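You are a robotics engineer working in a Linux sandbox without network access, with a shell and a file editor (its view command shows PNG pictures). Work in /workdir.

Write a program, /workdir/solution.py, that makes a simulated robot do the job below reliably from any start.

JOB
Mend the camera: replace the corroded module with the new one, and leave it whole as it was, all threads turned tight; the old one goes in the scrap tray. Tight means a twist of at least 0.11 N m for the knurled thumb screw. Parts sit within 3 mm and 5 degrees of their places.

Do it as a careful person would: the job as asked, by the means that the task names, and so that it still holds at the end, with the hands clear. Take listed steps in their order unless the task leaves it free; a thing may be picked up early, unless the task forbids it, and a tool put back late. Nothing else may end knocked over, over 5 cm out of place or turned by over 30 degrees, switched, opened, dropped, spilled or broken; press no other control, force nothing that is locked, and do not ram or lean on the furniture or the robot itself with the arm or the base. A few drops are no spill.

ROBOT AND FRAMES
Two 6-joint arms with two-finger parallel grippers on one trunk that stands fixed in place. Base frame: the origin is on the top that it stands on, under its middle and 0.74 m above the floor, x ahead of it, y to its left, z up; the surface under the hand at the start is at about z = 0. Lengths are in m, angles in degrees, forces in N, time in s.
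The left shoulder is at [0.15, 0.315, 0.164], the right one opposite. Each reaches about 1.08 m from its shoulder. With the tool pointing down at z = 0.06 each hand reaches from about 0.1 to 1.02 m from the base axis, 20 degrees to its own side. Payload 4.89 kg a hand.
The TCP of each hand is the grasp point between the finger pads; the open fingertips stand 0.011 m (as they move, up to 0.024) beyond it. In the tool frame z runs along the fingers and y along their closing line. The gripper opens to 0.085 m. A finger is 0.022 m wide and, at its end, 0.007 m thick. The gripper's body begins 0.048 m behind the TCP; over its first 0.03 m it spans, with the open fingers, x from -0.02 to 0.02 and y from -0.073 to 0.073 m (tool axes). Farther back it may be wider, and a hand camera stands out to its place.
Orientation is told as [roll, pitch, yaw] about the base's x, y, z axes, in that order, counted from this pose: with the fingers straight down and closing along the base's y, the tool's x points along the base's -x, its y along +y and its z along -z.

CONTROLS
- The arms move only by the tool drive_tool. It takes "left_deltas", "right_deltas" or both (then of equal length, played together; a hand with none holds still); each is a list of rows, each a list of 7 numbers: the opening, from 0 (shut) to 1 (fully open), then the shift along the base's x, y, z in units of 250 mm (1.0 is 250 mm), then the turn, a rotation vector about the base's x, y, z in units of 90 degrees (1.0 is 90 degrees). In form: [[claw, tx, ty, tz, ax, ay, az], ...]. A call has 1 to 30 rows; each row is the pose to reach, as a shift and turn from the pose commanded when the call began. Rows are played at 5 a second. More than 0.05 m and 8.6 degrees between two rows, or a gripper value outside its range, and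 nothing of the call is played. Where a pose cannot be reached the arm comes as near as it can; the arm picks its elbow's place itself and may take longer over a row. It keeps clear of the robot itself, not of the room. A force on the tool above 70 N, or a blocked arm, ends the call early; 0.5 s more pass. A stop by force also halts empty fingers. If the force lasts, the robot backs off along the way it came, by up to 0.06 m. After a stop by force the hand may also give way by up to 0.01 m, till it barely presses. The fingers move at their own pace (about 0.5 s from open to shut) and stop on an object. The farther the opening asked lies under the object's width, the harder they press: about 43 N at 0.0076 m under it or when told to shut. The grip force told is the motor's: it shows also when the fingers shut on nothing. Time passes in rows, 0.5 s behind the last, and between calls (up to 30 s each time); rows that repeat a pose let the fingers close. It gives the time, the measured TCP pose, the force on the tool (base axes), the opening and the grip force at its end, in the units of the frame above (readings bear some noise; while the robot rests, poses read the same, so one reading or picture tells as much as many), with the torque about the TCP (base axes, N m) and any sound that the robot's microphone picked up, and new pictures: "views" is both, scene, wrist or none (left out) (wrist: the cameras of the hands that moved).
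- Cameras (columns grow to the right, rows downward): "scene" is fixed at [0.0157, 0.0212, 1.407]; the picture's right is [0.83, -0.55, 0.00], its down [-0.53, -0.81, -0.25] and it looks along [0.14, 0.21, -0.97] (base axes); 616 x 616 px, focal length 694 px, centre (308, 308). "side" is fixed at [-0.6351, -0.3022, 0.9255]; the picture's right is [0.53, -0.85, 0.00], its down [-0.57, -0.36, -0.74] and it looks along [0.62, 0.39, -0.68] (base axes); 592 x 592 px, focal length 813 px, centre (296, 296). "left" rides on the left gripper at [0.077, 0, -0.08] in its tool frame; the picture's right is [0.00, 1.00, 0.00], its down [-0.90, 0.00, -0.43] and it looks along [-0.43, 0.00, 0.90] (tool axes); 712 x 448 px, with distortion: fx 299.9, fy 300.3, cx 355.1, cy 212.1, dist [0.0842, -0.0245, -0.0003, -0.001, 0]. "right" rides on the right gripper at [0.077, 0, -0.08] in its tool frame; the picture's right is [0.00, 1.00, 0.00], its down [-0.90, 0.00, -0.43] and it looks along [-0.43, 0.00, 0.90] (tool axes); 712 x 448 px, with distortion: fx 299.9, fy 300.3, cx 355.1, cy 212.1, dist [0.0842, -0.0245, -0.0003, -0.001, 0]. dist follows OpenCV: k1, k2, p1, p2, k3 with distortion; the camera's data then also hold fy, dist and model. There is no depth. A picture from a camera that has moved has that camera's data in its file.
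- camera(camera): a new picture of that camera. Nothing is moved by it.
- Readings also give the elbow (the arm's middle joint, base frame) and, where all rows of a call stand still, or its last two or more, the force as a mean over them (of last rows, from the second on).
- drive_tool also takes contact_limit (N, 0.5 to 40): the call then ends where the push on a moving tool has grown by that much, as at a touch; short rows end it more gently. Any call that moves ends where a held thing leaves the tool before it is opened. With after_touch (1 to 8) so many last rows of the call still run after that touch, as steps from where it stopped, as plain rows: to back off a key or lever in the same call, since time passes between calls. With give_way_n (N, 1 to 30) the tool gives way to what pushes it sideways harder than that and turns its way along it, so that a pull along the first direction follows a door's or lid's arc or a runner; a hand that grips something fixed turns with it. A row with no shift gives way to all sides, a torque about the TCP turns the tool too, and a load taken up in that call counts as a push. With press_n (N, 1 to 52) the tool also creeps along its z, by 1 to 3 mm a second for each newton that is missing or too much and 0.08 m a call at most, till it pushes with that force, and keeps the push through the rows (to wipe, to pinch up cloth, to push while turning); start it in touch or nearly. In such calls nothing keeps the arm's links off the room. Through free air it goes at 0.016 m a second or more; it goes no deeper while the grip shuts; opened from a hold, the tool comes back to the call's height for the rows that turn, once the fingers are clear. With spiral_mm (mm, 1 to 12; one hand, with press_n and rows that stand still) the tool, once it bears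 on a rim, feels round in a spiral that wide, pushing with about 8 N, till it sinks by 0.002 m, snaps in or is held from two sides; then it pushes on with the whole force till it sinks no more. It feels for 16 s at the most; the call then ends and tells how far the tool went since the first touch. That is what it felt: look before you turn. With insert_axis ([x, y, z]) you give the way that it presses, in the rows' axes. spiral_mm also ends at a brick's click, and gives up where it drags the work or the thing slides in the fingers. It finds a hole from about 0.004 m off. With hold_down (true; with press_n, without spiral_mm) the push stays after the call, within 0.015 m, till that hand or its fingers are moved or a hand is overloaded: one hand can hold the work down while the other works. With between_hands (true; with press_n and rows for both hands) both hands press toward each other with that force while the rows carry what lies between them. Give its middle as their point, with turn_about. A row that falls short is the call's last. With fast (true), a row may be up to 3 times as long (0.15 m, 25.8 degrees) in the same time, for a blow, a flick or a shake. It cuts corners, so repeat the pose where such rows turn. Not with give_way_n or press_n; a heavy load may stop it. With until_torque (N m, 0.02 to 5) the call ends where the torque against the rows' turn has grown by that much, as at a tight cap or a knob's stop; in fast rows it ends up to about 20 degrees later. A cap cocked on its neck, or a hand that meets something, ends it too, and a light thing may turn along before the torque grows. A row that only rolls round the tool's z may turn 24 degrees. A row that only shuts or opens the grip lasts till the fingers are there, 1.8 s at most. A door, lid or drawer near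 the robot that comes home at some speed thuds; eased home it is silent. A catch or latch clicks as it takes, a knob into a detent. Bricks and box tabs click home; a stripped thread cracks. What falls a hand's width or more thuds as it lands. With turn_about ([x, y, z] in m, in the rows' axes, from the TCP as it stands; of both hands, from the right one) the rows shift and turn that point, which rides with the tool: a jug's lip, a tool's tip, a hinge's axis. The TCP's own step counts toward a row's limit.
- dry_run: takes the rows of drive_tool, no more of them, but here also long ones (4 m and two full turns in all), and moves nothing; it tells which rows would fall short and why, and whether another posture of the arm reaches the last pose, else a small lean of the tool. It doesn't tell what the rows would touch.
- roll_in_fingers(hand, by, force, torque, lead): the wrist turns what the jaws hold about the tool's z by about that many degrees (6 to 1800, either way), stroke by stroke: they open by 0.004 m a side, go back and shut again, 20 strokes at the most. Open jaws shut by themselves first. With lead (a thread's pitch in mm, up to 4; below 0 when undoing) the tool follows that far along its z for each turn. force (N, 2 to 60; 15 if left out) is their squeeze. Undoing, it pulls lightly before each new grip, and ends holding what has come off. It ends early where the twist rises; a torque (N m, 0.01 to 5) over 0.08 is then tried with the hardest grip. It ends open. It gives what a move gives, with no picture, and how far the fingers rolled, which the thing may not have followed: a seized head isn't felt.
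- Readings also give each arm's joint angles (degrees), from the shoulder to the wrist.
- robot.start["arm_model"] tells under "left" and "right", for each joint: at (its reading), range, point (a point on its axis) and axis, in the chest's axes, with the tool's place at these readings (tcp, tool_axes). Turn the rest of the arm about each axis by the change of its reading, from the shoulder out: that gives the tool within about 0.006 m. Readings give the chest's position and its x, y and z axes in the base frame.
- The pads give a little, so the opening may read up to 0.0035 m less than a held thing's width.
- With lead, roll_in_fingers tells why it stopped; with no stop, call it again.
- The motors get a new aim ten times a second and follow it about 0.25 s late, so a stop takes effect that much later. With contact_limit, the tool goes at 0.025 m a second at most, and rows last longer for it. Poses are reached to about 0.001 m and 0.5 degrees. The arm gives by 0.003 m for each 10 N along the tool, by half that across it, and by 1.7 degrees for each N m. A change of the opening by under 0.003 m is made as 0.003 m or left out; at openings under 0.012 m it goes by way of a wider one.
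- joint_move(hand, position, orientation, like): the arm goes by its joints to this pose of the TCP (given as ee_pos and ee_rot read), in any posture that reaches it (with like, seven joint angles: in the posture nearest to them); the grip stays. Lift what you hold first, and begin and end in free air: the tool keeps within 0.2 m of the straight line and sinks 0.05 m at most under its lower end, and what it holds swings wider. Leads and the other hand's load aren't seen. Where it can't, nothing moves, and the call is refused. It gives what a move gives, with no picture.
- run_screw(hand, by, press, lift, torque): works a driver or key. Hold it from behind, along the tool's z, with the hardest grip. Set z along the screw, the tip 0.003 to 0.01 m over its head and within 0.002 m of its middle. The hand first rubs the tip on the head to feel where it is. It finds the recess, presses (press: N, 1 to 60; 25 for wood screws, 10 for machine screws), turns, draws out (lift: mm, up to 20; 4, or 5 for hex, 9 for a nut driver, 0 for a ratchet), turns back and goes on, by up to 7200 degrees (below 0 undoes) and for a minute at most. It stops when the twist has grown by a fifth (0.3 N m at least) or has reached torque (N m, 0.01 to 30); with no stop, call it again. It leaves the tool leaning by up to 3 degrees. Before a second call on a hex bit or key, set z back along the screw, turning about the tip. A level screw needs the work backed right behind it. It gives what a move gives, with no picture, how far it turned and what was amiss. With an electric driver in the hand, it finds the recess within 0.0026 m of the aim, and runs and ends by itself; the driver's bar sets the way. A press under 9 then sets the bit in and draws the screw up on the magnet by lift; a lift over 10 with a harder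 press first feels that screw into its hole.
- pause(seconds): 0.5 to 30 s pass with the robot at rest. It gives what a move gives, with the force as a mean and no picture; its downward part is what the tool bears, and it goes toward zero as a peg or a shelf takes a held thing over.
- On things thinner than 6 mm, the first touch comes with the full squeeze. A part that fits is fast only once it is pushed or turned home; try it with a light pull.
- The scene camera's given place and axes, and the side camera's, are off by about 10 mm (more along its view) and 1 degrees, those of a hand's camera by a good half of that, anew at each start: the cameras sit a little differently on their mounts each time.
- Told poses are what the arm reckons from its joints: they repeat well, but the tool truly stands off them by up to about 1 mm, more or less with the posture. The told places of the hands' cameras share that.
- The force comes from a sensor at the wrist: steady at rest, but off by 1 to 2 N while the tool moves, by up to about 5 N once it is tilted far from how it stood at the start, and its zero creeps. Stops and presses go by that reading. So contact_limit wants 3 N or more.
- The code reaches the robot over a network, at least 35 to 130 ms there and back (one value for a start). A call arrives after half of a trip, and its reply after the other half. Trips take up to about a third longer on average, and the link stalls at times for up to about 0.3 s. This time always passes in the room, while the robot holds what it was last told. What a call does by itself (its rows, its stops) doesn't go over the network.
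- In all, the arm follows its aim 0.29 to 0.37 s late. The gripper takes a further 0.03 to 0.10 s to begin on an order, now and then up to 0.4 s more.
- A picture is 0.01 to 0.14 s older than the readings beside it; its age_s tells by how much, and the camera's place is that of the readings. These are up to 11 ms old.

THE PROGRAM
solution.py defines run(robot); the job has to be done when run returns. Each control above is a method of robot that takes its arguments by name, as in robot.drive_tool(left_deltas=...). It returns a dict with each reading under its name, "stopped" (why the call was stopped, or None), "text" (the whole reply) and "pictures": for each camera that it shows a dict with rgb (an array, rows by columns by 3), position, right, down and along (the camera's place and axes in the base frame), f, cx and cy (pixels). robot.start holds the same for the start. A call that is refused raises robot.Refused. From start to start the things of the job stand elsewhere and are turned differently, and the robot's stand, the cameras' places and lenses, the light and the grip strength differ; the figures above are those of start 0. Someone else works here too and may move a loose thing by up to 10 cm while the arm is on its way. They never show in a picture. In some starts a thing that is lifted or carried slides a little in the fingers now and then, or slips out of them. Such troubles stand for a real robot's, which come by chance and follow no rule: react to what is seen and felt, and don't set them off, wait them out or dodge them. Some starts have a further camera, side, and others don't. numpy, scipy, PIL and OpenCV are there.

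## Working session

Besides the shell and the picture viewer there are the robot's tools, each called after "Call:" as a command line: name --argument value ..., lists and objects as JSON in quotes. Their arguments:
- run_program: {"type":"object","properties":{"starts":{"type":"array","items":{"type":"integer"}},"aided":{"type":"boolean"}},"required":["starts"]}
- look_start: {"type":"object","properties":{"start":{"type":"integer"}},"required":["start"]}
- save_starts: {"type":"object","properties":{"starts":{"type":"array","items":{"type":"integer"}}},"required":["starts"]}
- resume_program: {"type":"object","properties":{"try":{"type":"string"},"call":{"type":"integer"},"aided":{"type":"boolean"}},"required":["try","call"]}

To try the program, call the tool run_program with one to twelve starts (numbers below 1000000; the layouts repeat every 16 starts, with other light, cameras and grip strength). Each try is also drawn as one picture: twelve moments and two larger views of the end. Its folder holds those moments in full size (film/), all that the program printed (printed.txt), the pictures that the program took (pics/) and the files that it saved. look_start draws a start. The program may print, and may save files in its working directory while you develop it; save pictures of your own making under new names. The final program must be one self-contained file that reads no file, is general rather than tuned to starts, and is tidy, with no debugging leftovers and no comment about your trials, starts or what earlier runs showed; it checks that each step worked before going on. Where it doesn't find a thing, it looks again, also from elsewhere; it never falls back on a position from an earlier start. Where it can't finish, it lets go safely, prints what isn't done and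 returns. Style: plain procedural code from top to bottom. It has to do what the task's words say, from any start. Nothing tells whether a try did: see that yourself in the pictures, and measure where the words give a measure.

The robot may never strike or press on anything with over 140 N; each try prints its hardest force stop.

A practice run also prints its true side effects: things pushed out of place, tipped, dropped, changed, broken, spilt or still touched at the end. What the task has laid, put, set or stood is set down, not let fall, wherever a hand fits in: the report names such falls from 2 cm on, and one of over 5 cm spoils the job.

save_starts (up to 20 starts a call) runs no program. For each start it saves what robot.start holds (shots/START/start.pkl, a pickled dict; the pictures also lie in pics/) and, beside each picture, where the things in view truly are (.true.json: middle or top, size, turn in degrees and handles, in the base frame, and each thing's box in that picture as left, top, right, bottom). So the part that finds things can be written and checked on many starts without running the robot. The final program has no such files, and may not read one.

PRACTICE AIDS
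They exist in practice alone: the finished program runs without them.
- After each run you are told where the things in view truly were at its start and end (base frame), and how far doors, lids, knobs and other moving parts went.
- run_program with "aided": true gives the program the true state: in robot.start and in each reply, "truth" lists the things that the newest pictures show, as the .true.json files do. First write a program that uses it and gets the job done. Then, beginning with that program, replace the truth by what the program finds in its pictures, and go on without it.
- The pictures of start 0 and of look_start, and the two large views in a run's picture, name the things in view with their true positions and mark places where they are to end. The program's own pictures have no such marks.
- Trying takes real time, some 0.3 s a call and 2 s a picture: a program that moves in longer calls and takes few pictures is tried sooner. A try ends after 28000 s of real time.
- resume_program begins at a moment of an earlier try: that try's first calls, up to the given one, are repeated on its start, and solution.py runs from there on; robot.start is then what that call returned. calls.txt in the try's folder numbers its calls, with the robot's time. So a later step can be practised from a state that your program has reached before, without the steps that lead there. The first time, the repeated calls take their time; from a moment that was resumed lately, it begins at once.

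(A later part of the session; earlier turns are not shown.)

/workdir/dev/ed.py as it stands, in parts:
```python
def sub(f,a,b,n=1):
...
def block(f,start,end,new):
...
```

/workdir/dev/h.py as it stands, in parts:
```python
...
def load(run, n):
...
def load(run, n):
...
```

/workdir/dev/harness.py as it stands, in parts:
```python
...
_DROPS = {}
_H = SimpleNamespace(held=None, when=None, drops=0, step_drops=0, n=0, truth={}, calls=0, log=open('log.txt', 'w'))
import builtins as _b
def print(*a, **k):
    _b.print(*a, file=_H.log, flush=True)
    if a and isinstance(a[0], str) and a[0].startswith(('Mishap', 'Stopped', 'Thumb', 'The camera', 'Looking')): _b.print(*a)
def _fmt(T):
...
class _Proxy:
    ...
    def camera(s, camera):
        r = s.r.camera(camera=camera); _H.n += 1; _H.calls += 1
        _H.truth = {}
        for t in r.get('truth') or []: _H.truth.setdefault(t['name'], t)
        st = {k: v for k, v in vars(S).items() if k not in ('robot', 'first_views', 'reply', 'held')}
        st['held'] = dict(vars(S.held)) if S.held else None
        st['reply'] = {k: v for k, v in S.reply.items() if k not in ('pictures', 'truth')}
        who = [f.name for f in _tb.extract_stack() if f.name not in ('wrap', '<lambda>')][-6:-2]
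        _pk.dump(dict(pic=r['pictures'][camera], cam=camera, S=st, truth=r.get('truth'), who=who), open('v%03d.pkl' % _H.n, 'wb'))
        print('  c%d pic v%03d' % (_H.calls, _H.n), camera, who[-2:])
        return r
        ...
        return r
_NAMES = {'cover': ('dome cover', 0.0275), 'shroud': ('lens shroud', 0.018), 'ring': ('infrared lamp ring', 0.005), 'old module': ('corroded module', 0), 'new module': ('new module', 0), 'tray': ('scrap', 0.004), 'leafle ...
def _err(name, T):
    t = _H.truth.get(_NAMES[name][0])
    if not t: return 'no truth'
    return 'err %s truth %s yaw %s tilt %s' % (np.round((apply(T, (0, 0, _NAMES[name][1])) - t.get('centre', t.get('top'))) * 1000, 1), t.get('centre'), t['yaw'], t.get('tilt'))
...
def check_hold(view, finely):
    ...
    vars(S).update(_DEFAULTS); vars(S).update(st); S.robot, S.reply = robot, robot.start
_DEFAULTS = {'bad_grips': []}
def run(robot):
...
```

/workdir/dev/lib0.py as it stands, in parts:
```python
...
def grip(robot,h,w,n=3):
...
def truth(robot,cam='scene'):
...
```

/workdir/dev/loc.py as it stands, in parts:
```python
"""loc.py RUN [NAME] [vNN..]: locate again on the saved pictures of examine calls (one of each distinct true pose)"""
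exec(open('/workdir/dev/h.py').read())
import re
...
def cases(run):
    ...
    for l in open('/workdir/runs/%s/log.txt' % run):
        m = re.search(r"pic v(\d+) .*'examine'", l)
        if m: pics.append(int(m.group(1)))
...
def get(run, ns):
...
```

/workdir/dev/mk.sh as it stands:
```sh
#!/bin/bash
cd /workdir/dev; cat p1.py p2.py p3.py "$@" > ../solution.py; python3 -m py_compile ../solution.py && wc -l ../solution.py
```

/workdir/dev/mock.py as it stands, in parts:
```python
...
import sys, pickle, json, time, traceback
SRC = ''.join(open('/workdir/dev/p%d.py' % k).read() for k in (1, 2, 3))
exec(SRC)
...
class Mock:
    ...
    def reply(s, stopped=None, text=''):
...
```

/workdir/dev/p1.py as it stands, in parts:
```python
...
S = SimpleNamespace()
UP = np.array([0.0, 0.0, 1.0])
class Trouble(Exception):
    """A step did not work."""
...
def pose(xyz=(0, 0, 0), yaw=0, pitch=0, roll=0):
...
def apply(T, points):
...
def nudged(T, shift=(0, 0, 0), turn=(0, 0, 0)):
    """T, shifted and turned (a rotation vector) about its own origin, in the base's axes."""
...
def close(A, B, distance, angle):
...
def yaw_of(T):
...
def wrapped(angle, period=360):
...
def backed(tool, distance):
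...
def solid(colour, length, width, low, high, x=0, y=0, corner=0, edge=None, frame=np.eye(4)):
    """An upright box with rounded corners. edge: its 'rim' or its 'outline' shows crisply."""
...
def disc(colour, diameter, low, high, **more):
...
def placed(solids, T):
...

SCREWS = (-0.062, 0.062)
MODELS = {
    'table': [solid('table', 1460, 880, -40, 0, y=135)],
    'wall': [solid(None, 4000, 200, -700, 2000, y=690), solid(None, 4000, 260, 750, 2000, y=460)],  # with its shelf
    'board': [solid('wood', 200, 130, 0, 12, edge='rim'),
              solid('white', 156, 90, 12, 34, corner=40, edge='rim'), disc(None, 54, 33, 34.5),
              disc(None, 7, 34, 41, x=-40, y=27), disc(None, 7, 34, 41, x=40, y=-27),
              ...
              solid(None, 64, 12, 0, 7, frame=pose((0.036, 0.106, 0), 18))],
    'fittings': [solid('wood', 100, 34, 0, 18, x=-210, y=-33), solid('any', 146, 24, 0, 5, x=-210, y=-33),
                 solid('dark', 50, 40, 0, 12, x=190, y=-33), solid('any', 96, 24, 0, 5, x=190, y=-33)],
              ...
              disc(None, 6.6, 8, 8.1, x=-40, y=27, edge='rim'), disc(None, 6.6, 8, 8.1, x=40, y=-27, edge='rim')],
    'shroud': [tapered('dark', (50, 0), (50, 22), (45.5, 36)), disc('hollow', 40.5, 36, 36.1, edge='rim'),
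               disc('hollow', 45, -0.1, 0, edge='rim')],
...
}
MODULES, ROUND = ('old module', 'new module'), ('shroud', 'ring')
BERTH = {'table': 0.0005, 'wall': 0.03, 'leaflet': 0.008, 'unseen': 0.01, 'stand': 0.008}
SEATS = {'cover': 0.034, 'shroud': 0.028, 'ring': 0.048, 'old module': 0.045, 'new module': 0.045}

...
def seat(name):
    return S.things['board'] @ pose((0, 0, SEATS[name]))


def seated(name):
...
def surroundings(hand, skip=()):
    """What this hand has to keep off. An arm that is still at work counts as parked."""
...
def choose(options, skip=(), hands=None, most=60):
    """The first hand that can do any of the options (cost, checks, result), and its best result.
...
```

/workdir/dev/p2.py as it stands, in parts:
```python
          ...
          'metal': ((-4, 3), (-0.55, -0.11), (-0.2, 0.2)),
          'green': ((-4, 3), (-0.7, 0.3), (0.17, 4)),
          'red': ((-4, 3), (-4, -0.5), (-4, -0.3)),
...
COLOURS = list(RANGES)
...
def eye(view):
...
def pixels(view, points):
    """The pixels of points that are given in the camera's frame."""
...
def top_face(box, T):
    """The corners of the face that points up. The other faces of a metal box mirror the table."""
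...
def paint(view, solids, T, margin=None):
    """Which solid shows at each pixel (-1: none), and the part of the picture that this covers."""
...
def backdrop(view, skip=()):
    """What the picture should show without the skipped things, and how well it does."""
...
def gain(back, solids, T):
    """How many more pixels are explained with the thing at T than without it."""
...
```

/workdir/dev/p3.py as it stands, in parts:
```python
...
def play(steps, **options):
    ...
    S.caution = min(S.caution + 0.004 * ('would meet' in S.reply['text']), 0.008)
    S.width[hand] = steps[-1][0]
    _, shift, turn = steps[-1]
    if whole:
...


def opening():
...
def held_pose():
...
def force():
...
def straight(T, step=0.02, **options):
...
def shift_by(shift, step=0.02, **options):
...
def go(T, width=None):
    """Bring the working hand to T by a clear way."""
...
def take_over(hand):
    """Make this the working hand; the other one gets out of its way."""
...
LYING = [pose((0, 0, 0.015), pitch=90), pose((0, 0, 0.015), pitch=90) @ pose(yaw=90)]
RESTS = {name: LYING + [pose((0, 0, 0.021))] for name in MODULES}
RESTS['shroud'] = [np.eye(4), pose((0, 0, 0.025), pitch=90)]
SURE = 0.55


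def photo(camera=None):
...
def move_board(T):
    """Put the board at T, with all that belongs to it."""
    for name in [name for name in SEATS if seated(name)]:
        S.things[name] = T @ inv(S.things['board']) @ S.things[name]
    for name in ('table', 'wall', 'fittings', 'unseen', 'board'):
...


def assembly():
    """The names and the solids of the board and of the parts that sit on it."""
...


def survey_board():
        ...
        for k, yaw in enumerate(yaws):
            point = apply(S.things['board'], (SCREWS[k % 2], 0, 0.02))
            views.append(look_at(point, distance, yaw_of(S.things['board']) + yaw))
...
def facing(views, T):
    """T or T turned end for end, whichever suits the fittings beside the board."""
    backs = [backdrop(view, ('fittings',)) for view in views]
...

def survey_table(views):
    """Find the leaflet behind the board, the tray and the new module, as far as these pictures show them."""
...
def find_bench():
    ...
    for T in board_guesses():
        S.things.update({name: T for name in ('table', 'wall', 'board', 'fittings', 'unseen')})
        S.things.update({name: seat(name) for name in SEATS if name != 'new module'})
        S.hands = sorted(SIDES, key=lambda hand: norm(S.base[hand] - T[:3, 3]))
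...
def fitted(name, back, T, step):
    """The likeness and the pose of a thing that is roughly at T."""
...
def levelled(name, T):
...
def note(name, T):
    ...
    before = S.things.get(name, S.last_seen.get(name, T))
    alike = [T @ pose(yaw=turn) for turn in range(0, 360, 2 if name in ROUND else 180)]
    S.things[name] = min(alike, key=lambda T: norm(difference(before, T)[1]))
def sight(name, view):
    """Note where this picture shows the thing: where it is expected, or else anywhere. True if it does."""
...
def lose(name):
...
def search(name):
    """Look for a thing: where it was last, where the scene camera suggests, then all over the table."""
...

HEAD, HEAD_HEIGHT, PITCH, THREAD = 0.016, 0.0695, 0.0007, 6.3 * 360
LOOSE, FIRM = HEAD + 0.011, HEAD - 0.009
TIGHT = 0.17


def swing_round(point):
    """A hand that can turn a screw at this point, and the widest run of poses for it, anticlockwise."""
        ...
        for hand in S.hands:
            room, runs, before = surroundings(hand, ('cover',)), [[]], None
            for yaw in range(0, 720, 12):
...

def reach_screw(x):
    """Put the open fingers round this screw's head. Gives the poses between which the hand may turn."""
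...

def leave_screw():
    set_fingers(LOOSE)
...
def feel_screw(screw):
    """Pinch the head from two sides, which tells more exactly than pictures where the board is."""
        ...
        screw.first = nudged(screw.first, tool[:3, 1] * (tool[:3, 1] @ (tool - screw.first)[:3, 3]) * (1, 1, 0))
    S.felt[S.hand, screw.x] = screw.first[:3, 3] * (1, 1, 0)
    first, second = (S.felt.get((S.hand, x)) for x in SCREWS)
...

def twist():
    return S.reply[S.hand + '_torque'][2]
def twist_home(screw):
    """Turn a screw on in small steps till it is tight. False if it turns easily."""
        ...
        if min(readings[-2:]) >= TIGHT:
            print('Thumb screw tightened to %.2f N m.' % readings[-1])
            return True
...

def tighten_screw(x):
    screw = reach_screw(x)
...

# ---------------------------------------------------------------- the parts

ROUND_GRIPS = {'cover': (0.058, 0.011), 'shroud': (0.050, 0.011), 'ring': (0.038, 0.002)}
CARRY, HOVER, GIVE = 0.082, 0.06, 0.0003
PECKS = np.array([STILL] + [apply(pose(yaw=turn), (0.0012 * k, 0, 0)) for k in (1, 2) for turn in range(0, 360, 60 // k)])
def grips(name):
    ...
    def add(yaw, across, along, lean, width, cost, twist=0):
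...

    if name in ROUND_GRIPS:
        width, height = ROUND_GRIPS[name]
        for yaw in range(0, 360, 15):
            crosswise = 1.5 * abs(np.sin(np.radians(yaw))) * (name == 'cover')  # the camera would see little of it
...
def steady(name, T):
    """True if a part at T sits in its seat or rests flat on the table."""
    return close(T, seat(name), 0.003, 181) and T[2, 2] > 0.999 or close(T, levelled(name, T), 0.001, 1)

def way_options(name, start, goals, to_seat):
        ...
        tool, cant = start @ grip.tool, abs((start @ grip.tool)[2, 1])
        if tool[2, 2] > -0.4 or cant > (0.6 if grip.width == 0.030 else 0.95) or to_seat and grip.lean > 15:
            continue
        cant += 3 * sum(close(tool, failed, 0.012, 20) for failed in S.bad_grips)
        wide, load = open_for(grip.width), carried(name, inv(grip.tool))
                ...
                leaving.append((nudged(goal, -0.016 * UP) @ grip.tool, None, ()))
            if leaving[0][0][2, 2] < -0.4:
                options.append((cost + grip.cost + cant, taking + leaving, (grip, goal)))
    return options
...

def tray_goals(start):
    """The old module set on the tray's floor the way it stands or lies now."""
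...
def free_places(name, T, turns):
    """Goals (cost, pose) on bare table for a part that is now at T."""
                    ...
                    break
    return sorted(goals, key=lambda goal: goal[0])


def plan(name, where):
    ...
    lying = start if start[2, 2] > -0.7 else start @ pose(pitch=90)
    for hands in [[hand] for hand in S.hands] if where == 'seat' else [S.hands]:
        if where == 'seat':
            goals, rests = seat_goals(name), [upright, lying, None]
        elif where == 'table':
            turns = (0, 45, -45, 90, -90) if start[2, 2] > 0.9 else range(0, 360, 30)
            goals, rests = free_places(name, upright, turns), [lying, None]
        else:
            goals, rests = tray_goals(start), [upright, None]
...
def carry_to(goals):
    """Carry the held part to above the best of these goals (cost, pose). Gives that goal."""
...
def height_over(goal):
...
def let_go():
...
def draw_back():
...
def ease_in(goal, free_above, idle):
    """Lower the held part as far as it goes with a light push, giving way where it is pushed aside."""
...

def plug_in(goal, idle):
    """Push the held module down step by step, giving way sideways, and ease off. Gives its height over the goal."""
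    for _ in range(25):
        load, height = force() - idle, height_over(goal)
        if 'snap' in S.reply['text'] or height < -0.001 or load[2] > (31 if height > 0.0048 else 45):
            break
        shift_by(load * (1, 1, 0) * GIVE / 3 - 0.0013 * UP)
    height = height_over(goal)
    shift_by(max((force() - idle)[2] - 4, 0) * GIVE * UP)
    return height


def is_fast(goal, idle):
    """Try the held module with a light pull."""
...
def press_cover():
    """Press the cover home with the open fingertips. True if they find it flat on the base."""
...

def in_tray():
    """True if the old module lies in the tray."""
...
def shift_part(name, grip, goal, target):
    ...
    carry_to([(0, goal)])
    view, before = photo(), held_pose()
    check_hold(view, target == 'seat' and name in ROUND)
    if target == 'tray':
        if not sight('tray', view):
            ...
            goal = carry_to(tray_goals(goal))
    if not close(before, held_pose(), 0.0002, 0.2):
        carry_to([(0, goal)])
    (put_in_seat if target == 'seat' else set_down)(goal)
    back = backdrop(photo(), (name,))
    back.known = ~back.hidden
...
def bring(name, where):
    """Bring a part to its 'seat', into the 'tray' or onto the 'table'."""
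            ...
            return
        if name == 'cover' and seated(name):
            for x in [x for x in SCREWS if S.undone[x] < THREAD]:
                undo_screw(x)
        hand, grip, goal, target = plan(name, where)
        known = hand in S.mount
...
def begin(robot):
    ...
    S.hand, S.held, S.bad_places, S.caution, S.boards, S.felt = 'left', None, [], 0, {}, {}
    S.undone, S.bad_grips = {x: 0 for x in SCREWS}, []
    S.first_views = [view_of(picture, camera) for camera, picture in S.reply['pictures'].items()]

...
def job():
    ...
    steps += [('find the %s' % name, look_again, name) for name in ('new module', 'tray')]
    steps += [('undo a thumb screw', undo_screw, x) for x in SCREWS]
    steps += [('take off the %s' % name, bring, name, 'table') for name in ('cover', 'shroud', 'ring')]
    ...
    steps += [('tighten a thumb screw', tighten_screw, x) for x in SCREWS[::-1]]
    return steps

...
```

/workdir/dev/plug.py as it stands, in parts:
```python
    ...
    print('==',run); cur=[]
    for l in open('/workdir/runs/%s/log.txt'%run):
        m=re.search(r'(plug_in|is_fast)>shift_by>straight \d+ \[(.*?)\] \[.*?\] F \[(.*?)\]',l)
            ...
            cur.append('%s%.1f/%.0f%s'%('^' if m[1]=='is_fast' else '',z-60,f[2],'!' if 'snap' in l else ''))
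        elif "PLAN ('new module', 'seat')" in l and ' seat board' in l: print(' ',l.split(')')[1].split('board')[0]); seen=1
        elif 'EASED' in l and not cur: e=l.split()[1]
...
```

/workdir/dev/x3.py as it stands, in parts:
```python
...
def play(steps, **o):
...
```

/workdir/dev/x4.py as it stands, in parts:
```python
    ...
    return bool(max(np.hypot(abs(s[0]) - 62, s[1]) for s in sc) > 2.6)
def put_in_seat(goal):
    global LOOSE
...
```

View /tmp/o.png

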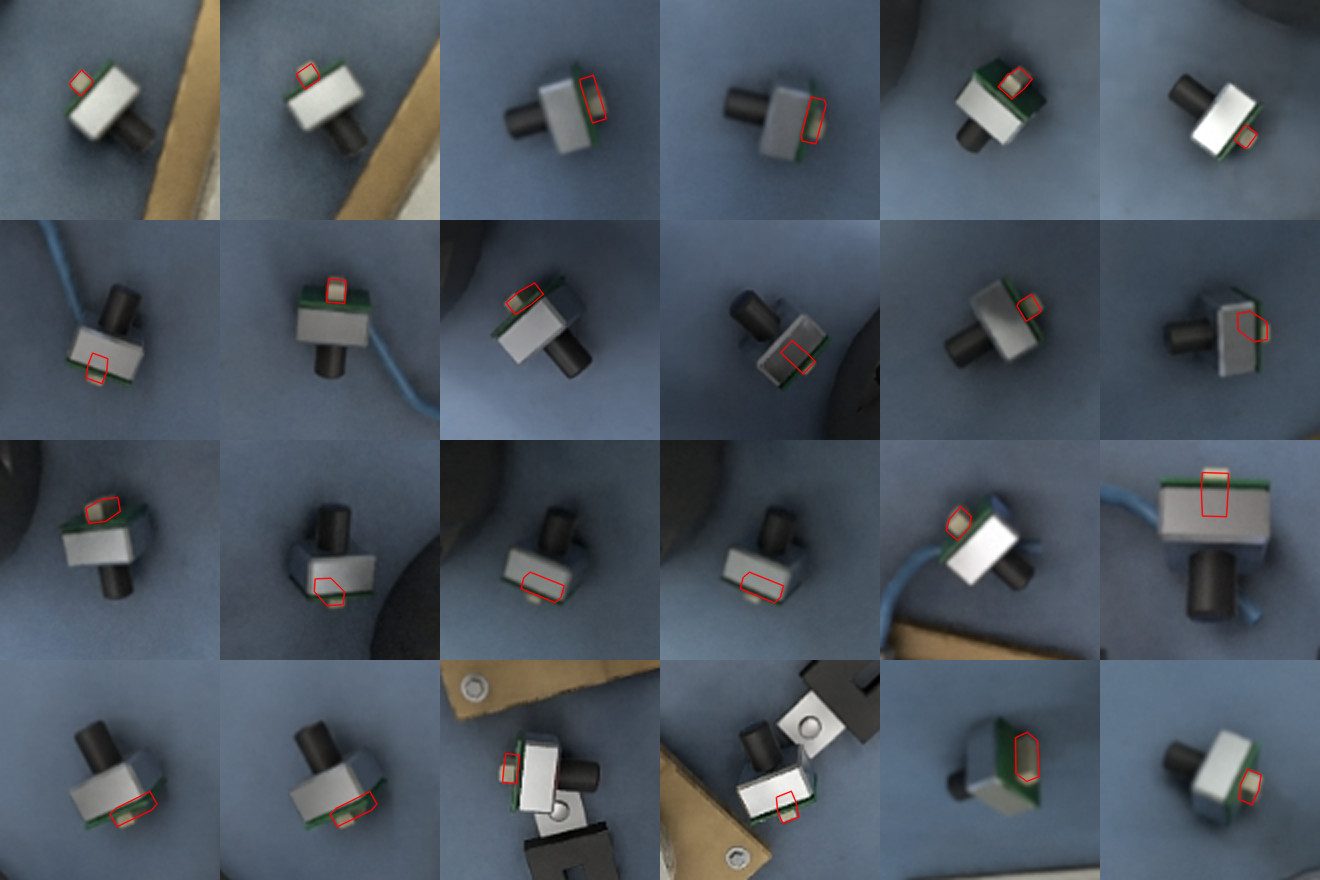

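```bash
cd /workdir; cat > /tmp/a.py <<'E'
exec(open('/workdir/dev/h.py').read())
import os,re
ims=[]
def lit(back,T):
    box=MODELS['new module'][0]; face=top_face(box,T); c=face.mean(0)
    axis=np.eye(3)[np.abs(face-c).max(0).argsort()]  # rows: flat axis, ..., longest
    w=np.random.default_rng(0).dirichlet(np.ones(4)*0.7,200)
    P=w@face; v=back.view; cam=inv(eye(v))@T
    shown,_=paint(v,MODELS['new module'],T)
    px=np.clip(np.round(pixels(v,apply(cam,P))),0,np.array(shown.shape[::-1])-1).astype(int).T[::-1]
    ok=(shown[tuple(px)]==0)&~back.hidden[tuple(px)]
    if ok.sum()<10: return None
    rgb=v.rgb[tuple(px)][ok]+8; L=np.log(rgb)
    return ok.mean(), L.mean(), (L[:,2]-L[:,0]).mean(), float(v.suits[COLOURS.index('metal')][tuple(px)][ok].astype(float).mean())
for run in sorted(os.path.basename(r) for r in glob.glob('/workdir/runs/025_*')):
    log=open('/workdir/runs/%s/log.txt'%run).read().split('\n'); out=[]; n=None
    for l in log:
        m=re.search(r'pic v(\d+)',l)
        if m: n=int(m[1])
        m=re.search(r'FIT new module like (\S+) \[(.*?)\] z\(\[(.*?)\]\)',l)
        if m and float(m[1])>0.5 and abs(float(m[3].split()[2]))<0.3 and n not in [o[0] for o in out]:
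            d=load(run,n)
            if 'new module' not in S.things or 'survey' in ' '.join(d['who']) or abs(S.things['new module'][2,2])>0.5: continue
            b=backdrop(d['view'],('new module',)); 
            like,T=fitted('new module',b,S.things['new module'],0.003)
            if like<0.55 or len(out)>2: continue
            if abs(T[2,0])<0.5: T=T@pose(yaw=90)
            a,c=lit(b,T),lit(b,T@pose(yaw=90))
            f=lambda a:'-' if a is None else '%.1f %.1f %.2f %.2f'%a
            out.append((n,f(a),f(c)))
    print(run[4:],' '.join('%d[%s | %s]'%o for o in out))
E
python3 /tmp/a.py
```

```text
start48 8[0.9 5.1 -0.18 1.00 | 0.8 4.8 -0.05 0.81] 19[0.9 5.0 -0.18 0.83 | 0.9 4.8 -0.04 0.62] 20[- | -]
start50 8[1.0 4.6 -0.16 0.79 | 1.0 4.4 -0.07 0.77] 26[0.8 4.6 -0.17 0.72 | 0.7 4.5 -0.07 0.59] 27[- | -]
start51 8[1.0 4.8 -0.17 0.88 | 1.0 4.3 -0.02 0.59] 19[1.0 4.8 -0.18 0.77 | 1.0 4.4 -0.03 0.68] 20[1.0 4.4 -0.19 0.76 | 0.9 4.2 -0.11 0.70]
start52 8[0.6 4.7 -0.14 0.59 | 0.2 4.4 0.05 0.04] 22[1.0 4.8 -0.18 0.85 | 1.0 4.3 -0.00 0.58] 23[- | -]
start53 8[0.9 4.6 -0.17 0.77 | 0.9 4.2 -0.10 0.60] 19[0.3 4.2 -0.07 0.07 | -] 20[0.3 4.5 -0.05 0.12 | -]
start54 8[0.9 4.3 -0.20 0.59 | 0.9 4.1 -0.02 0.47] 19[0.5 4.5 -0.18 0.46 | 0.1 4.2 0.01 0.03] 20[0.5 4.6 -0.15 0.38 | -]
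start55 8[1.0 4.6 -0.17 0.86 | 1.0 4.3 -0.11 0.79] 19[0.5 4.5 -0.13 0.43 | 0.1 4.2 0.00 0.00] 20[- | -]
start56 8[0.4 4.6 -0.11 0.94 | -] 19[0.4 4.7 -0.09 0.93 | -] 20[0.9 4.5 -0.15 0.70 | 0.8 4.2 -0.03 0.50]
start57 30[1.0 4.9 -0.18 0.81 | 1.0 4.6 -0.10 0.75] 31[0.5 4.9 -0.14 0.37 | -]
start60 8[0.8 4.8 -0.21 0.76 | 0.7 4.5 -0.12 0.53] 19[0.8 4.7 -0.19 0.71 | 0.7 4.5 -0.11 0.43] 20[- | -]
start62 8[1.0 4.9 -0.14 0.81 | 1.0 4.7 -0.06 0.77] 19[0.4 5.1 -0.12 1.00 | 0.1 4.8 0.05 0.53] 20[- | -]
start63 8[1.0 4.8 -0.20 0.67 | 1.0 4.4 -0.14 0.82] 19[1.0 5.0 -0.15 0.87 | 1.0 4.7 -0.09 0.78] 27[1.0 5.0 -0.09 0.78 | 1.0 4.8 0.02 0.74]
```

```bash
cd /workdir; for r in 021_start35 021_start36 021_start42 024_start36 025_start55 025_start56; do echo == $r; awk '/PLAN/{p=$0} /Mishap: the (new module slipped|hand was held up while lifting the new)/{print substr(p,1,90); print substr(a,1,175); print substr(b,1,215)} {a=b; b=$0}' runs/$r/log.txt; done; grep -B12 "missed the shroud" runs/025_start57/log.txt | cut -c1-220
```

```text
== 021_start35
  PLAN ('new module', 'seat') right lean 90 w 0.042 stage board xy [310. -89.  15.] 2.7s
  HOLD new module False [0. 0. 0.] [0. 0. 0.] was err [ 1.4  0.1 -0.5] now err [ 1.4  0.1 -0.5] truth [0.38, -0.553, 0.097] yaw 147.0 tilt 90 own yaw -20.6
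   c157 358 r lower>shift_by>straight 14 [0.3934, -0.5542, 0.0546] [0.0, 44.9, -7.3] F [1.1, -0.7, 1.1] Tz -0.02 w 0.0331 stopped in row 12 (right hand): the held thing left the tool
== 021_start36
  PLAN ('new module', 'seat') right lean 60 w 0.013 stage board xy [-36. 176.  21.] 1.5s
   c157 377 r shift_part>pick>straight 5 [0.3445, -0.1953, 0.1149] [0.0, -30.0, -65.9] F [-0.3, 0.8, 0.8] Tz -0.03 w 0.0136 
   c158 379 r shift_part>carry_to>go 18 [0.3414, -0.1798, 0.1292] [-1.0, -20.2, -32.9] F [0.2, 0.7, 0.9] Tz -0.04 w 0.0032 stopped in row 7 (right hand): the held thing left the tool
== 021_start42
  PLAN ('new module', 'seat') right lean 55 w 0.03 stage board xy [ 239. -136.   21.] 1.8s
   c170 383 r pick>shift_by>straight 9 [0.3026, -0.5267, 0.0424] [0.2, -35.1, -118.0] F [-0.6, -0.9, 0.3] Tz 0.04 w 0.03 
   c171 384 r shift_part>pick>straight 5 [0.3022, -0.5263, 0.1102] [-0.1, -34.9, -117.6] F [-0.7, -1.1, 0.9] Tz 0.05 w 0.0209 stopped in row 5 (right hand): the held thing left the tool
  PLAN ('new module', 'seat') right lean 45 w 0.03 stage board xy [ 423. -149.   21.] 1.7s
   c209 466 r shift_part>pick>straight 5 [0.41, -0.69, 0.1089] [0.0, -44.9, 105.7] F [2.4, 1.9, -3.9] Tz 0.27 w 0.03 
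   c210 467 r shift_part>carry_to>go 25 [0.4075, -0.6868, 0.0747] [13.7, -30.5, 100.2] F [1.0, 1.7, -1.9] Tz 0.17 w 0.0209 stopped in row 3 (right hand): the held thing left the tool
== 024_start36
  PLAN ('new module', 'seat') right lean 60 w 0.013 stage board xy [-36. 176.  21.] 1.6s
   c157 377 r shift_part>pick>straight 5 [0.3458, -0.1951, 0.1152] [0.1, -30.0, -68.5] F [0.2, 0.0, 0.4] Tz -0.04 w 0.0136 
   c158 379 r shift_part>carry_to>go 6 [0.3065, -0.2232, 0.2157] [0.5, -29.9, -51.1] F [0.1, 0.2, 0.0] Tz -0.01 w 0.0032 heard: thud | stopped in row 5 (right hand): the held thing left the tool
== 025_start55
  PLAN ('new module', 'seat') right lean 7 w 0.03 seat board xy [ 0. -0. 45.] 0.2s
   c188 451 r shift_part>pick>straight 5 [0.2839, -0.5546, 0.1195] [-0.2, 7.2, -109.9] F [0.4, 0.6, -0.1] Tz 0.0 w 0.0299 
   c189 455 r shift_part>carry_to>go 22 [0.295, -0.3742, 0.1192] [-0.1, 5.6, -21.0] F [-0.1, 0.3, 0.3] Tz 0.0 w 0.022 stopped in row 18 (right hand): the held thing left the tool
  PLAN ('new module', 'seat') right lean 7 w 0.03 seat board xy [ 0. -0. 45.] 0.2s
   c337 682 r recover>carry_to>go 15 [0.3041, -0.535, 0.1195] [-0.2, 6.8, -23.8] F [-0.3, 1.0, 0.8] Tz 0.02 w 0.0299 
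   c338 683 r lower>shift_by>straight 14 [0.3041, -0.535, 0.0903] [-0.1, 6.9, -23.8] F [0.7, 0.8, 0.2] Tz 0.01 w 0.0212 stopped in row 7 (right hand): the held thing left the tool
== 025_start56
  PLAN ('new module', 'seat') right lean 90 w 0.042 stage board xy [ 291. -149.   15.] 3.6
   c159 385 r pick>shift_by>straight 9 [0.1752, -0.4691, 0.0387] [0.1, 45.1, -16.9] F [-1.7, 3.0, 0.4] Tz 0.28 w 0.042 
   c160 386 r shift_part>pick>straight 5 [0.1752, -0.4691, 0.0387] [0.1, 45.1, -16.9] F [-2.0, 3.0, 0.8] Tz 0.28 w 0.042 right hand out of reach, approached as far as the arm can: row 1 (row 1: the arm would meet th
  STEP 11 call 253
Done: fit the ring
   c254 550 r look_again>look_at>go 11 [0.3088, -0.5258, 0.1701] [0.1, -0.1, -45.0] F [-0.4, 0.4, -0.7] Tz 0.02 w 0.0853 
  c255 pic v045 right ['look_again', 'look_at']
  FIT shroud like 0.81 [ 3.104e+02 -5.262e+02  1.000e-01] z([0. 0. 1.]) y-134.9 moved [ 0.9 -0.5  0. ] [0. 0. 0.] err [ 0.4 -0.2  0.1] truth [0.31, -0.526, 0.018] yaw -135.0 tilt 0
  PLAN ('shroud', 'seat') right lean 0 w 0.05 seat board xy [ 0. -0. 28.] 0.3s
   c256 554 r attempt>bring>go 16 [0.3109, -0.5258, 0.092] [0.3, 0.0, 45.1] F [-0.7, 0.4, -0.7] Tz 0.05 w 0.0665 
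  c257 pic v046 right ['attempt', 'bring']
  FIT shroud like 0.88 [ 3.105e+02 -5.261e+02  1.000e-01] z([0. 0. 1.]) y-134.9 moved [0.1 0.1 0. ] [0. 0. 0.] err [ 0.5 -0.1  0.1] truth [0.31, -0.526, 0.018] yaw -135.0 tilt 0
   c258 556 r shift_part>pick>straight 3 [0.3105, -0.5257, 0.055] [-0.3, 0.1, 45.1] F [-0.4, 0.3, -0.4] Tz 0.03 w 0.0665 
   c259 558 r shift_part>pick>straight 9 [0.3105, -0.5259, 0.0323] [-0.3, 0.1, 45.1] F [-0.6, 0.3, -0.7] Tz 0.01 w 0.0665 
   c260 560 r shift_part>pick>set_fingers 3 [0.3105, -0.5259, 0.0322] [-0.3, 0.1, 45.1] F [-0.1, -0.1, -0.5] Tz 0.01 w 0.0413 
Mishap: the fingers missed the shroud
```

```bash
cd /workdir; grep -A22 "missed the shroud" runs/025_start57/log.txt | grep -v "look_at>go\|pic v" | cut -c1-220; grep -A3 "c160 386" runs/025_start56/log.txt | cut -c100-420 | head -3; grep -B7 "c160 386" runs/025_start56/log.txt | cut -c1-200
```

```text
Mishap: the fingers missed the shroud
   c261 561 r attempt>recover>set_fingers 3 [0.3105, -0.5259, 0.0322] [-0.2, 0.1, 45.1] F [-0.2, 0.2, -0.4] Tz 0.02 w 0.0493 
   c262 564 r recover>shift_by>straight 7 [0.3107, -0.5259, 0.1502] [-0.3, 0.1, 45.1] F [-0.8, 0.5, -1.3] Tz 0.01 w 0.0493 
  LOCATE shroud sure 0.93 [ 265.6 -552.5    0.6] z([ 0.005 -0.005  1.   ]) y-115.5 tilt 0 board [ 228. -171.    1.] err [-0.3 -0.6  0.6] truth [0.266, -0.552, 0.018] yaw -135.0 tilt 0 3.2s
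  LOCATE shroud sure 0.86 [ 2.658e+02 -5.524e+02  3.000e-01] z([ 0.001 -0.     1.   ]) y23.8 tilt 0 board [ 228. -171.    0.] err [-0.2 -0.4  0.3] truth [0.266, -0.552, 0.018] yaw -135.0 tilt 0 3.2s
  PLAN ('shroud', 'seat') right lean 45 w 0.05 stage board xy [ 240. -149.    0.] 0.9s
   c277 603 r attempt>bring>go 13 [0.2525, -0.6033, 0.0765] [0.2, 44.9, -104.1] F [-0.7, 1.6, 2.3] Tz -0.07 w 0.0665 
  FIT shroud like 0.54 [ 2.659e+02 -5.530e+02  1.000e-01] z([-0.  0.  1.]) y-134.2 moved [ 0.1 -0.6  0. ] [0. 0. 0.] err [-0.1 -1.   0.1] truth [0.266, -0.552, 0.018] yaw -135.0 tilt 0
 0.8] Tz 0.28 w 0.042 right hand out of reach, approached as far as the arm can: row 1 (row 1: the arm would meet the robot's body; short by 0.017 m and 0.0 degrees)

, 0.5] Tz 0.3 w 0.042 right hand out of reach, approached as far as the arm can: row 1 (row 1: the arm would meet the robot's body; short by 0.018 m and 0.0 degrees)
   c154 376 r attempt>bring>go 22 [0.2158, -0.4791, 0.0697] [-0.4, 45.1, -15.2] F [-1.4, 2.6, 0.6] Tz 0.27 w 0.0532 
  c155 pic v020 right ['attempt', 'bring']
  FIT new module like 0.74 [ 163.7 -465.3   15. ] z([0.289 0.957 0.   ]) y163.2 moved [ 0.8 -0.1  0. ] [ 0.  -0.  -1.9] err [1.7 1.7 0. ] truth [0.162, -0.467, 0.015] yaw 56.0 tilt 90
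   c156 378 r shift_part>pick>straight 3 [0.1905, -0.4736, 0.0434] [0.2, 45.1, -16.9] F [-1.5, 2.8, 0.2] Tz 0.28 w 0.0532 
   c157 380 r shift_part>pick>straight 9 [0.1755, -0.4693, 0.0275] [0.1, 45.1, -16.9] F [-1.8, 3.0, 0.6] Tz 0.3 w 0.0532 
   c158 382 r shift_part>pick>set_fingers 3 [0.1756, -0.4694, 0.0276] [0.1, 45.1, -16.9] F [-1.9, 2.7, 0.4] Tz 0.27 w 0.042 
   c159 385 r pick>shift_by>straight 9 [0.1752, -0.4691, 0.0387] [0.1, 45.1, -16.9] F [-1.7, 3.0, 0.4] Tz 0.28 w 0.042 
   c160 386 r shift_part>pick>straight 5 [0.1752, -0.4691, 0.0387] [0.1, 45.1, -16.9] F [-2.0, 3.0, 0.8] Tz 0.28 w 0.042 right hand out of reach, approached as far as the arm can: row 1 (row 1: the ar
```

```bash
cd /workdir; for k in 1 2 3; do cp dev/p$k.py bak/p${k}_025.py; done; cat dev/ed.py; cat > /tmp/e.py <<'E'
exec(open('/workdir/dev/ed.py').read())
P1,P2,P3=['/workdir/dev/p%d.py'%k for k in (1,2,3)]
sub(P1,"SCREWS = (-0.062, 0.062)\n","SCREWS = {'left thumb screw': -0.062, 'right thumb screw': 0.062}\nHEAD, PITCH, THREAD = 0.016, 0.0007, 6.3 * 360\nHOLDER = pose((-0.21, -0.033, 0))\n")
block(P1,"    'fittings': [solid('wood'","    'shroud': [tapered","""    'holder': [solid('wood', 100, 34, 0, 18, edge='rim'), solid('any', 146, 24, 0, 5),
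               disc(None, 7, 18, 18.1, x=-25, edge='rim'), disc(None, 7, 18, 18.1, x=25, edge='rim')],
    'cradle': [solid('dark', 50, 40, 0, 12, x=190, y=-33), solid('any', 96, 24, 0, 5, x=190, y=-33)],
    **{name: [disc('steel', 16, 0, 15, edge='outline'), disc('any', 4, -14, 0, edge='outline')] for name in SCREWS},
    'cover': [solid('white', 156, 90, 0, 8, corner=40, edge='rim'),
              disc(None, 58, 8, 35), disc(None, 55, 35, 46), disc(None, 42, 46, 55),
              disc(None, 6.6, 8, 8.1, x=-40, y=27, edge='rim'), disc(None, 6.6, 8, 8.1, x=40, y=-27, edge='rim')],
""")
sub(P1,"MODULES, ROUND = ('old module', 'new module'), ('shroud', 'ring')","MODULES, ROUND = ('old module', 'new module'), ('shroud', 'ring', *SCREWS)")
sub(P1,"'old module': 0.045, 'new module': 0.045}","'old module': 0.045, 'new module': 0.045,\n         **{name: 0.042 for name in SCREWS}}")
sub(P1,"""    return S.things['board'] @ pose((0, 0, SEATS[name]))
""","""    rise = PITCH * np.clip(S.undone.get(name, 0), 0, THREAD) / 360
    return S.things['board'] @ pose((SCREWS.get(name, 0), 0, SEATS[name] + rise))


def stowage(name):
    \"\"\"The place of a screw in the holder.\"\"\"
    return S.things['holder'] @ pose((0.025 * np.sign(SCREWS[name]), 0, 0.018))


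def stowed(name, T):
    return name in SCREWS and close(T, stowage(name), 0.004, 181) and T[2, 2] > 0.98
""")
sub(P2,"          'green': ((-4, 3)","          'steel': ((-4, 3), (-0.7, -0.11), (-0.2, 0.2)),\n          'green': ((-4, 3)")

sub(P3,"RESTS = {name: LYING + [pose((0, 0, 0.021))] for name in MODULES}\n","RESTS = {name: LYING + [pose((0, 0, 0.021))] for name in MODULES}\nRESTS.update({name: [pose((0, 0, 0.008), pitch=90), pose((0, 0, 0.015), pitch=180)] for name in SCREWS})\n")
block(P3,"    for name in [name for name in SEATS if seated(name)]:\n        S.things[name] = T @","def assembly","""    change = T @ inv(S.things['board'])
    for name in [name for name in S.things if name in FIXED or seated(name) or stowed(name, S.things[name])]:
        S.things[name] = change @ S.things[name]


""")
sub(P3,"SURE = 0.55\n","FIXED = ('table', 'wall', 'board', 'cradle', 'unseen', 'holder')\nSURE = 0.55\n")
sub(P3,"(SCREWS[k % 2], 0, 0.02))","(0.06 if k % 2 else -0.06, 0, 0.02))")
block(P3,'    """T or T turned end for end','def survey_table','''    """T or T turned end for end, whichever suits the screw holder and the cradle beside the board."""
    backs = [backdrop(view, ('holder', 'cradle')) for view in views]
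    solids = MODELS['cradle'] + placed(MODELS['holder'], HOLDER)
    return max((T, T @ pose(yaw=180)), key=lambda T: sum(gain(back, solids, T) for back in backs))


''')
sub(P3,"        S.things.update({name: T for name in ('table', 'wall', 'board', 'fittings', 'unseen')})\n","        S.things.update({name: T @ HOLDER if name == 'holder' else T for name in FIXED})\n")
sub(P3,"""    alike = [T @ pose(yaw=turn) for turn in range(0, 360, 2 if name in ROUND else 180)]""","""    alike = [T @ pose(yaw=turn) for turn in range(0, 360, 45 if name in SCREWS else 2 if name in ROUND else 180)]""")
block(P3,"HEAD, HEAD_HEIGHT, PITCH, THREAD","def swing_round","""LOOSE, FIRM = HEAD + 0.011, HEAD - 0.009
OVER_HEAD, TIGHT = 0.0275, 0.17


""")
block(P3,"def reach_screw(x):","def leave_screw",'''def reach_screw(name):
    """Put the open fingers round this screw's head. Gives the poses between which the hand may turn."""
    take_over(swing_round(seat(name)[:3, 3] + OVER_HEAD * UP)[0])
    hand, run = swing_round(seat(name)[:3, 3] + OVER_HEAD * UP)
    _, entry = choose([(0, [(backed(T, 0.055), LOOSE, ())], k) for k, T in enumerate(run)], hands=[hand])
    if entry is None or hand != S.hand:
        raise Trouble('the %s is out of reach' % name)
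    go(backed(run[entry], 0.055), LOOSE)
    if not (straight(backed(run[entry], 0.025)) and straight(run[entry], 0.004, contact_limit=8)):
        raise Trouble('the fingers do not fit round the %s' % name)
    return SimpleNamespace(name=name, first=run[0], span=12 * (len(run) - 1), at=12 * entry)


def roll(screw, to, width, rise=0, **options):
    """Turn the hand about the screw to this angle within its run. True if it got there."""
    name, start, by = screw.name, S.aim[S.hand], to - screw.at
    undone = np.clip(S.undone[name] + by * (width == FIRM), 0, THREAD)
    shift = np.r_[screw.first[:2, 3], SEATS[name] + OVER_HEAD + PITCH * undone / 360 + rise] - start[:3, 3]
    count = int(abs(by) / 23.5) + 1
    steps = [(width, shift * k / count, UP * by * k / count) for k in (0, *range(count + 1))]
    whole = play(steps, **options)
    now = to if whole else screw.at + by / 2 + wrapped(yaw_of(S.aim[S.hand]) - yaw_of(start) - by / 2)
    if width == FIRM:
        if abs(opening() - HEAD) > 0.003:
            lose(name)
            raise Trouble('the fingers missed the %s' % name)
        S.undone[name] += now - screw.at
        S.things[name] = seat(name)
    screw.at = now
    return whole


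''')
sub(P3,"surroundings(hand, ('cover',)), [[]], None","surroundings(hand, ('cover', *SCREWS)), [[]], None")
block(P3,"    S.felt[S.hand, screw.x] = screw.first","def twist():",'''    felt = S.felt[S.hand, screw.name] = screw.first[:3, 3] * (1, 1, 0)
    left, right = (S.felt.get((S.hand, name)) for name in SCREWS)
    board = S.things['board']
    if left is not None and right is not None:
        board = pose(yaw=np.degrees(np.arctan2(*(right - left)[1::-1])))
    S.boards[S.hand] = nudged(board, felt - apply(board, (SCREWS[screw.name], 0, 0)))
    move_board(S.boards[S.hand])


def undo_screw(name):
    """Turn a thumb screw off its thread, and leave it standing in its hole."""
    screw = reach_screw(name)
    if not S.undone[name]:
        feel_screw(screw)
    for extra in range(0, 1801, 360):
        while S.undone[name] < THREAD + extra:
            if not (roll(screw, 0, LOOSE) and roll(screw, screw.span, FIRM)):
                raise Trouble('the %s does not turn' % name)
        low = S.aim[S.hand]
        free = shift_by(0.004 * UP, 0.001, contact_limit=6) and abs(opening() - HEAD) < 0.003
        straight(low)
        if free:
            S.undone[name] = THREAD
            return leave_screw()
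    raise Trouble('the %s does not come off' % name)


''')
sub(P3,"print('Thumb screw tightened to %.2f N m.' % readings[-1])","print('The %s is tightened to %.2f N m.' % (screw.name, readings[-1]))")
block(P3,"def tighten_screw(x):","# ---------------------------------------------------------------- the parts",'''def tighten_screw(name):
    if not seated(name):
        bring(name, 'seat')
    screw = reach_screw(name)
    for _ in range(60):
        if not roll(screw, screw.span, LOOSE):
            raise Trouble('the hand is held up at the %s' % name)
        if not roll(screw, 0, FIRM, -0.0005, until_torque=0.07) and S.undone[name] < THREAD / 3 and twist_home(screw):
            S.undone[name] = 0
            return leave_screw()
        if S.undone[name] < -900:
            break
    S.undone[name] = THREAD
    S.things[name] = seat(name)
    raise Trouble('the %s does not take its thread' % name)


''')
sub(P3,"""    if name in ROUND_GRIPS:
        width, height = ROUND_GRIPS[name]
""","""    if name in SCREWS:
        for yaw in range(0, 360, 15):
            add(yaw, 0, 0.003 + 0.002 * (yaw >= 180), 0, HEAD, 2 * (yaw >= 180))
        for yaw in range(0, 360, 45):
            add(yaw, 0.001, 0.0035, 45, HEAD, 1)
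            add(yaw, 0.001, 0.006, 135, HEAD, 1)
        return found
    if name in ROUND_GRIPS:
        width, height = ROUND_GRIPS[name]
""")
sub(P3,'''    """True if a part at T sits in its seat or rests flat on the table."""
    return close(T, seat(name), 0.003, 181) and T[2, 2] > 0.999 or close(T, levelled(name, T), 0.001, 1)''','''    """True if a part at T sits in its seat or in the holder, or rests flat on the table."""
    in_seat = close(T, seat(name), 0.003, 181) and T[2, 2] > 0.999
    return in_seat or stowed(name, T) or close(T, levelled(name, T), 0.001, 1)''')
sub(P3,"""        if tool[2, 2] > -0.4 or cant > (0.6 if grip.width == 0.030 else 0.95) or to_seat and grip.lean > 15:
            continue
""","""        if tool[2, 2] > -0.4 or cant > {HEAD: 0.35, 0.030: 0.6}.get(grip.width, 0.95):
            continue
        if to_seat and grip.lean > (45 if name in SCREWS else 15):
            continue
""")
sub(P3,"""            if leaving[0][0][2, 2] < -0.4:
""","""            if leaving[0][0][2, 2] < -0.4 and (name not in SCREWS or abs(leaving[0][0][2, 1]) < 0.1):
""")
sub(P3,"""def tray_goals(start):""","""def holder_goals(name):
    return [(0, stowage(name) @ pose(yaw=turn)) for turn in range(0, 360, 30)] if name in SCREWS else []


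def tray_goals(start):""")
sub(P3,"""    return sorted(goals, key=lambda goal: goal[0])
""","""    if name in SCREWS:
        goals = [(cost + 3, goal @ pose(yaw=spin)) for cost, goal in goals for spin in range(0, 360, 45)]
    return sorted(goals, key=lambda goal: goal[0])
""")
sub(P3,"""    for hands in [[hand] for hand in S.hands] if where == 'seat' else [S.hands]:
""","""    if name in SCREWS:
        upright = lying = upright @ pose(pitch=90)
    for hands in [[hand] for hand in S.hands] if where == 'seat' else [S.hands]:
""")
sub(P3,"""            turns = (0, 45, -45, 90, -90) if start[2, 2] > 0.9 else range(0, 360, 30)
            goals, rests = free_places(name, upright, turns), [lying, None]
""","""            turns = (0, 45, -45, 90, -90) if min(start[2, 2], upright[2, 2]) > 0.9 else range(0, 360, 30)
            goals, rests = holder_goals(name) + free_places(name, upright, turns), [lying, None]
""")
sub(P3,"""    if not shift_by((0.026 if plugged else 0.014) * UP, 0.002, **({} if plugged else {'contact_limit': 15})) \\
            or force()[2] < -12:
        straight(tool, 0.004)
        S.held, S.things[name] = None, start
        if name == 'cover' and from_seat:
            S.undone = {x: THREAD - 360 for x in SCREWS}
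        raise Trouble('the %s is stuck' % name)
""","""    if name in SCREWS and from_seat:
        S.undone[name] = THREAD - 360  # till it has proved to be free
    if not shift_by((0.026 if plugged else 0.016) * UP, 0.002, **({} if plugged else {'contact_limit': 12})) \\
            or force()[2] < -12:
        straight(tool, 0.004)
        S.held, S.things[name] = None, start
        raise Trouble('the %s is stuck' % name)
    if name in SCREWS:
        S.undone[name] = THREAD
""")
block(P3,"def plug_in(goal, idle):","def is_fast",'''def plug_in(goal, idle):
    """Push the held module down step by step, giving way sideways, and ease off. Gives its height over the goal."""
    for _ in range(30):
        load, height = force() - idle, height_over(goal)
        if height < -0.002 or load[2] > (29 if S.snapped else 31 if height > 0.0048 else 45):
            break
        shift_by(load * (1, 1, 0) * GIVE / 3 - 0.0013 * UP)
    height = height_over(goal)
    shift_by(max((force() - idle)[2] - 4, 0) * GIVE * UP)
    return height


''')
sub(P3,"    S.width[hand] = steps[-1][0]\n","    S.width[hand], S.snapped = steps[-1][0], S.snapped or 'snap' in S.reply['text']\n")
block(P3,"def put_in_seat(goal):","def in_tray",'''def put_in(goal):
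    """Lower the held part into its seat or into the holder, trying round about if it catches, and let go."""
    name, aim, idle = S.held.name, S.aim[S.hand], force()
    S.snapped, mouth = False, 0.004 if name in SCREWS else 0.002
    for k, peck in enumerate(1.5 * PECKS[:7] if name in MODULES else PECKS):
        if k:
            shift_by(0.003 * UP)
            straight(nudged(aim, peck + (S.aim[S.hand] - aim)[2, 3] * UP))
        height = ease_in(goal, 0.1 if k else 0.022 if name in ('ring', *SCREWS) else 0.015, idle)
        if name in MODULES and height < 0.0075:
            height = plug_in(goal, idle)
        if height < mouth:
            break
    if height > mouth or (name in MODULES and not (S.snapped and is_fast(goal, idle))):
        if name in MODULES:  # its plug, which is hard to see, may stand crosswise
            S.held.in_tool = S.held.in_tool @ pose(yaw=90)
        raise Trouble('the %s does not go into its place' % name)
    let_go()
    if name == 'cover' and not press_cover():
        raise Trouble('the cover does not lie flat on the base')
    draw_back()
    S.things[name] = goal


''')
sub(P3,"""    if not close(before, held_pose(), 0.0002, 0.2):
        carry_to([(0, goal)])
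    (put_in_seat if target == 'seat' else set_down)(goal)
""","""    if to_holder:
        in_holder = inv(S.things['holder']) @ goal
        sight('holder', view)
        goal = S.things['holder'] @ in_holder
    if to_holder or not close(before, held_pose(), 0.0002, 0.2):
        carry_to([(0, goal)])
    (put_in if target == 'seat' or to_holder else set_down)(goal)
""")
sub(P3,"""    view, before = photo(), held_pose()
    check_hold(view, target == 'seat' and name in ROUND)
""","""    view, before, to_holder = photo(), held_pose(), stowed(name, goal)
    check_hold(view, target == 'seat' and name in ROUND)
""")
sub(P3,"""        if name == 'cover' and seated(name):
            for x in [x for x in SCREWS if S.undone[x] < THREAD]:
                undo_screw(x)
""","""        if where == 'seat' and name in SCREWS and seated(name):
            return
        if name in SCREWS and seated(name) and S.undone[name] < THREAD:
            undo_screw(name)
""")
sub(P3,"    S.undone, S.bad_grips = {x: 0 for x in SCREWS}, []\n","    S.undone, S.bad_grips, S.snapped = {name: 0 for name in SCREWS}, [], False\n")
block(P3,"    steps += [('undo a thumb screw'","    return steps","""    steps += [('take off the %s' % name, bring, name, 'table') for name in (*SCREWS, 'cover', 'shroud', 'ring')]
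    steps += [('scrap the old module', bring, 'old module', 'tray')]
    steps += [('fit the %s' % name, bring, name, 'seat') for name in ('new module', 'ring', 'shroud', 'cover', *SCREWS)]
    steps += [('tighten the %s' % name, tighten_screw, name) for name in reversed(SCREWS)]
""")
H='/workdir/dev/harness.py'
sub(H,"'leaflet': ('leaflet', 0.133)}","'leaflet': ('leaflet', 0.133), 'holder': ('-', 0), **{n: ('knurled thumb screw', 0.0005) for n in SCREWS}}")
sub(H,"    t = _H.truth.get(_NAMES[name][0])\n","    t = min([t for t in _H.all if t['name'] == _NAMES[name][0]], key=lambda t: norm(T[:3, 3] - t.get('centre', t.get('top'))), default=None)\n")
sub(H,"        _H.truth = {}\n","        _H.truth = {}; _H.all = r.get('truth') or []\n")
sub(H,"truth={}, calls","truth={}, all=[], calls")
sub(H,"('Mishap', 'Stopped', 'Thumb', 'The camera', 'Looking')","('Mishap', 'Stopped', 'The ', 'Looking')")
sub(H,"{'bad_grips': []}","{'bad_grips': [], 'snapped': False}")
E
python3 /tmp/e.py && dev/mk.sh harness.py && grep -n "fittings\|put_in_seat\|HEAD_HEIGHT" dev/p?.py dev/harness.py
```

```text
def sub(f,a,b,n=1):
    f='/workdir/dev/'+f; s=open(f).read(); assert s.count(a)>=1,(f,a); open(f,'w').write(s.replace(a,b) if n==0 else s.replace(a,b,n))
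def block(f,start,end,new):
    f='/workdir/dev/'+f; s=open(f).read(); i=s.index(start); j=s.index(end,i) if end else len(s); open(f,'w').write(s[:i]+new+s[j:])Traceback (most recent call last):
  File "/tmp/e.py", line 3, in <module>
    sub(P1,"SCREWS = (-0.062, 0.062)\n","SCREWS = {'left thumb screw': -0.062, 'right thumb screw': 0.062}\nHEAD, PITCH, THREAD = 0.016, 0.0007, 6.3 * 360\nHOLDER = pose((-0.21, -0.033, 0))\n")
    ~~~^^^^^^^^^^^^^^^^^^^^^^^^^^^^^^^^^^^^^^^^^^^^^^^^^^^^^^^^^^^^^^^^^^^^^^^^^^^^^^^^^^^^^^^^^^^^^^^^^^^^^^^^^^^^^^^^^^^^^^^^^^^^^^^^^^^^^^^^^^^^^^^^^^^^^^^^^^^^^^^^^^^^^^^^^^^^^^^^^^^^^^^^^^
  File "<string>", line 2, in sub
FileNotFoundError: [Errno 2] No such file or directory: '/workdir/dev//workdir/dev/p1.py'
```

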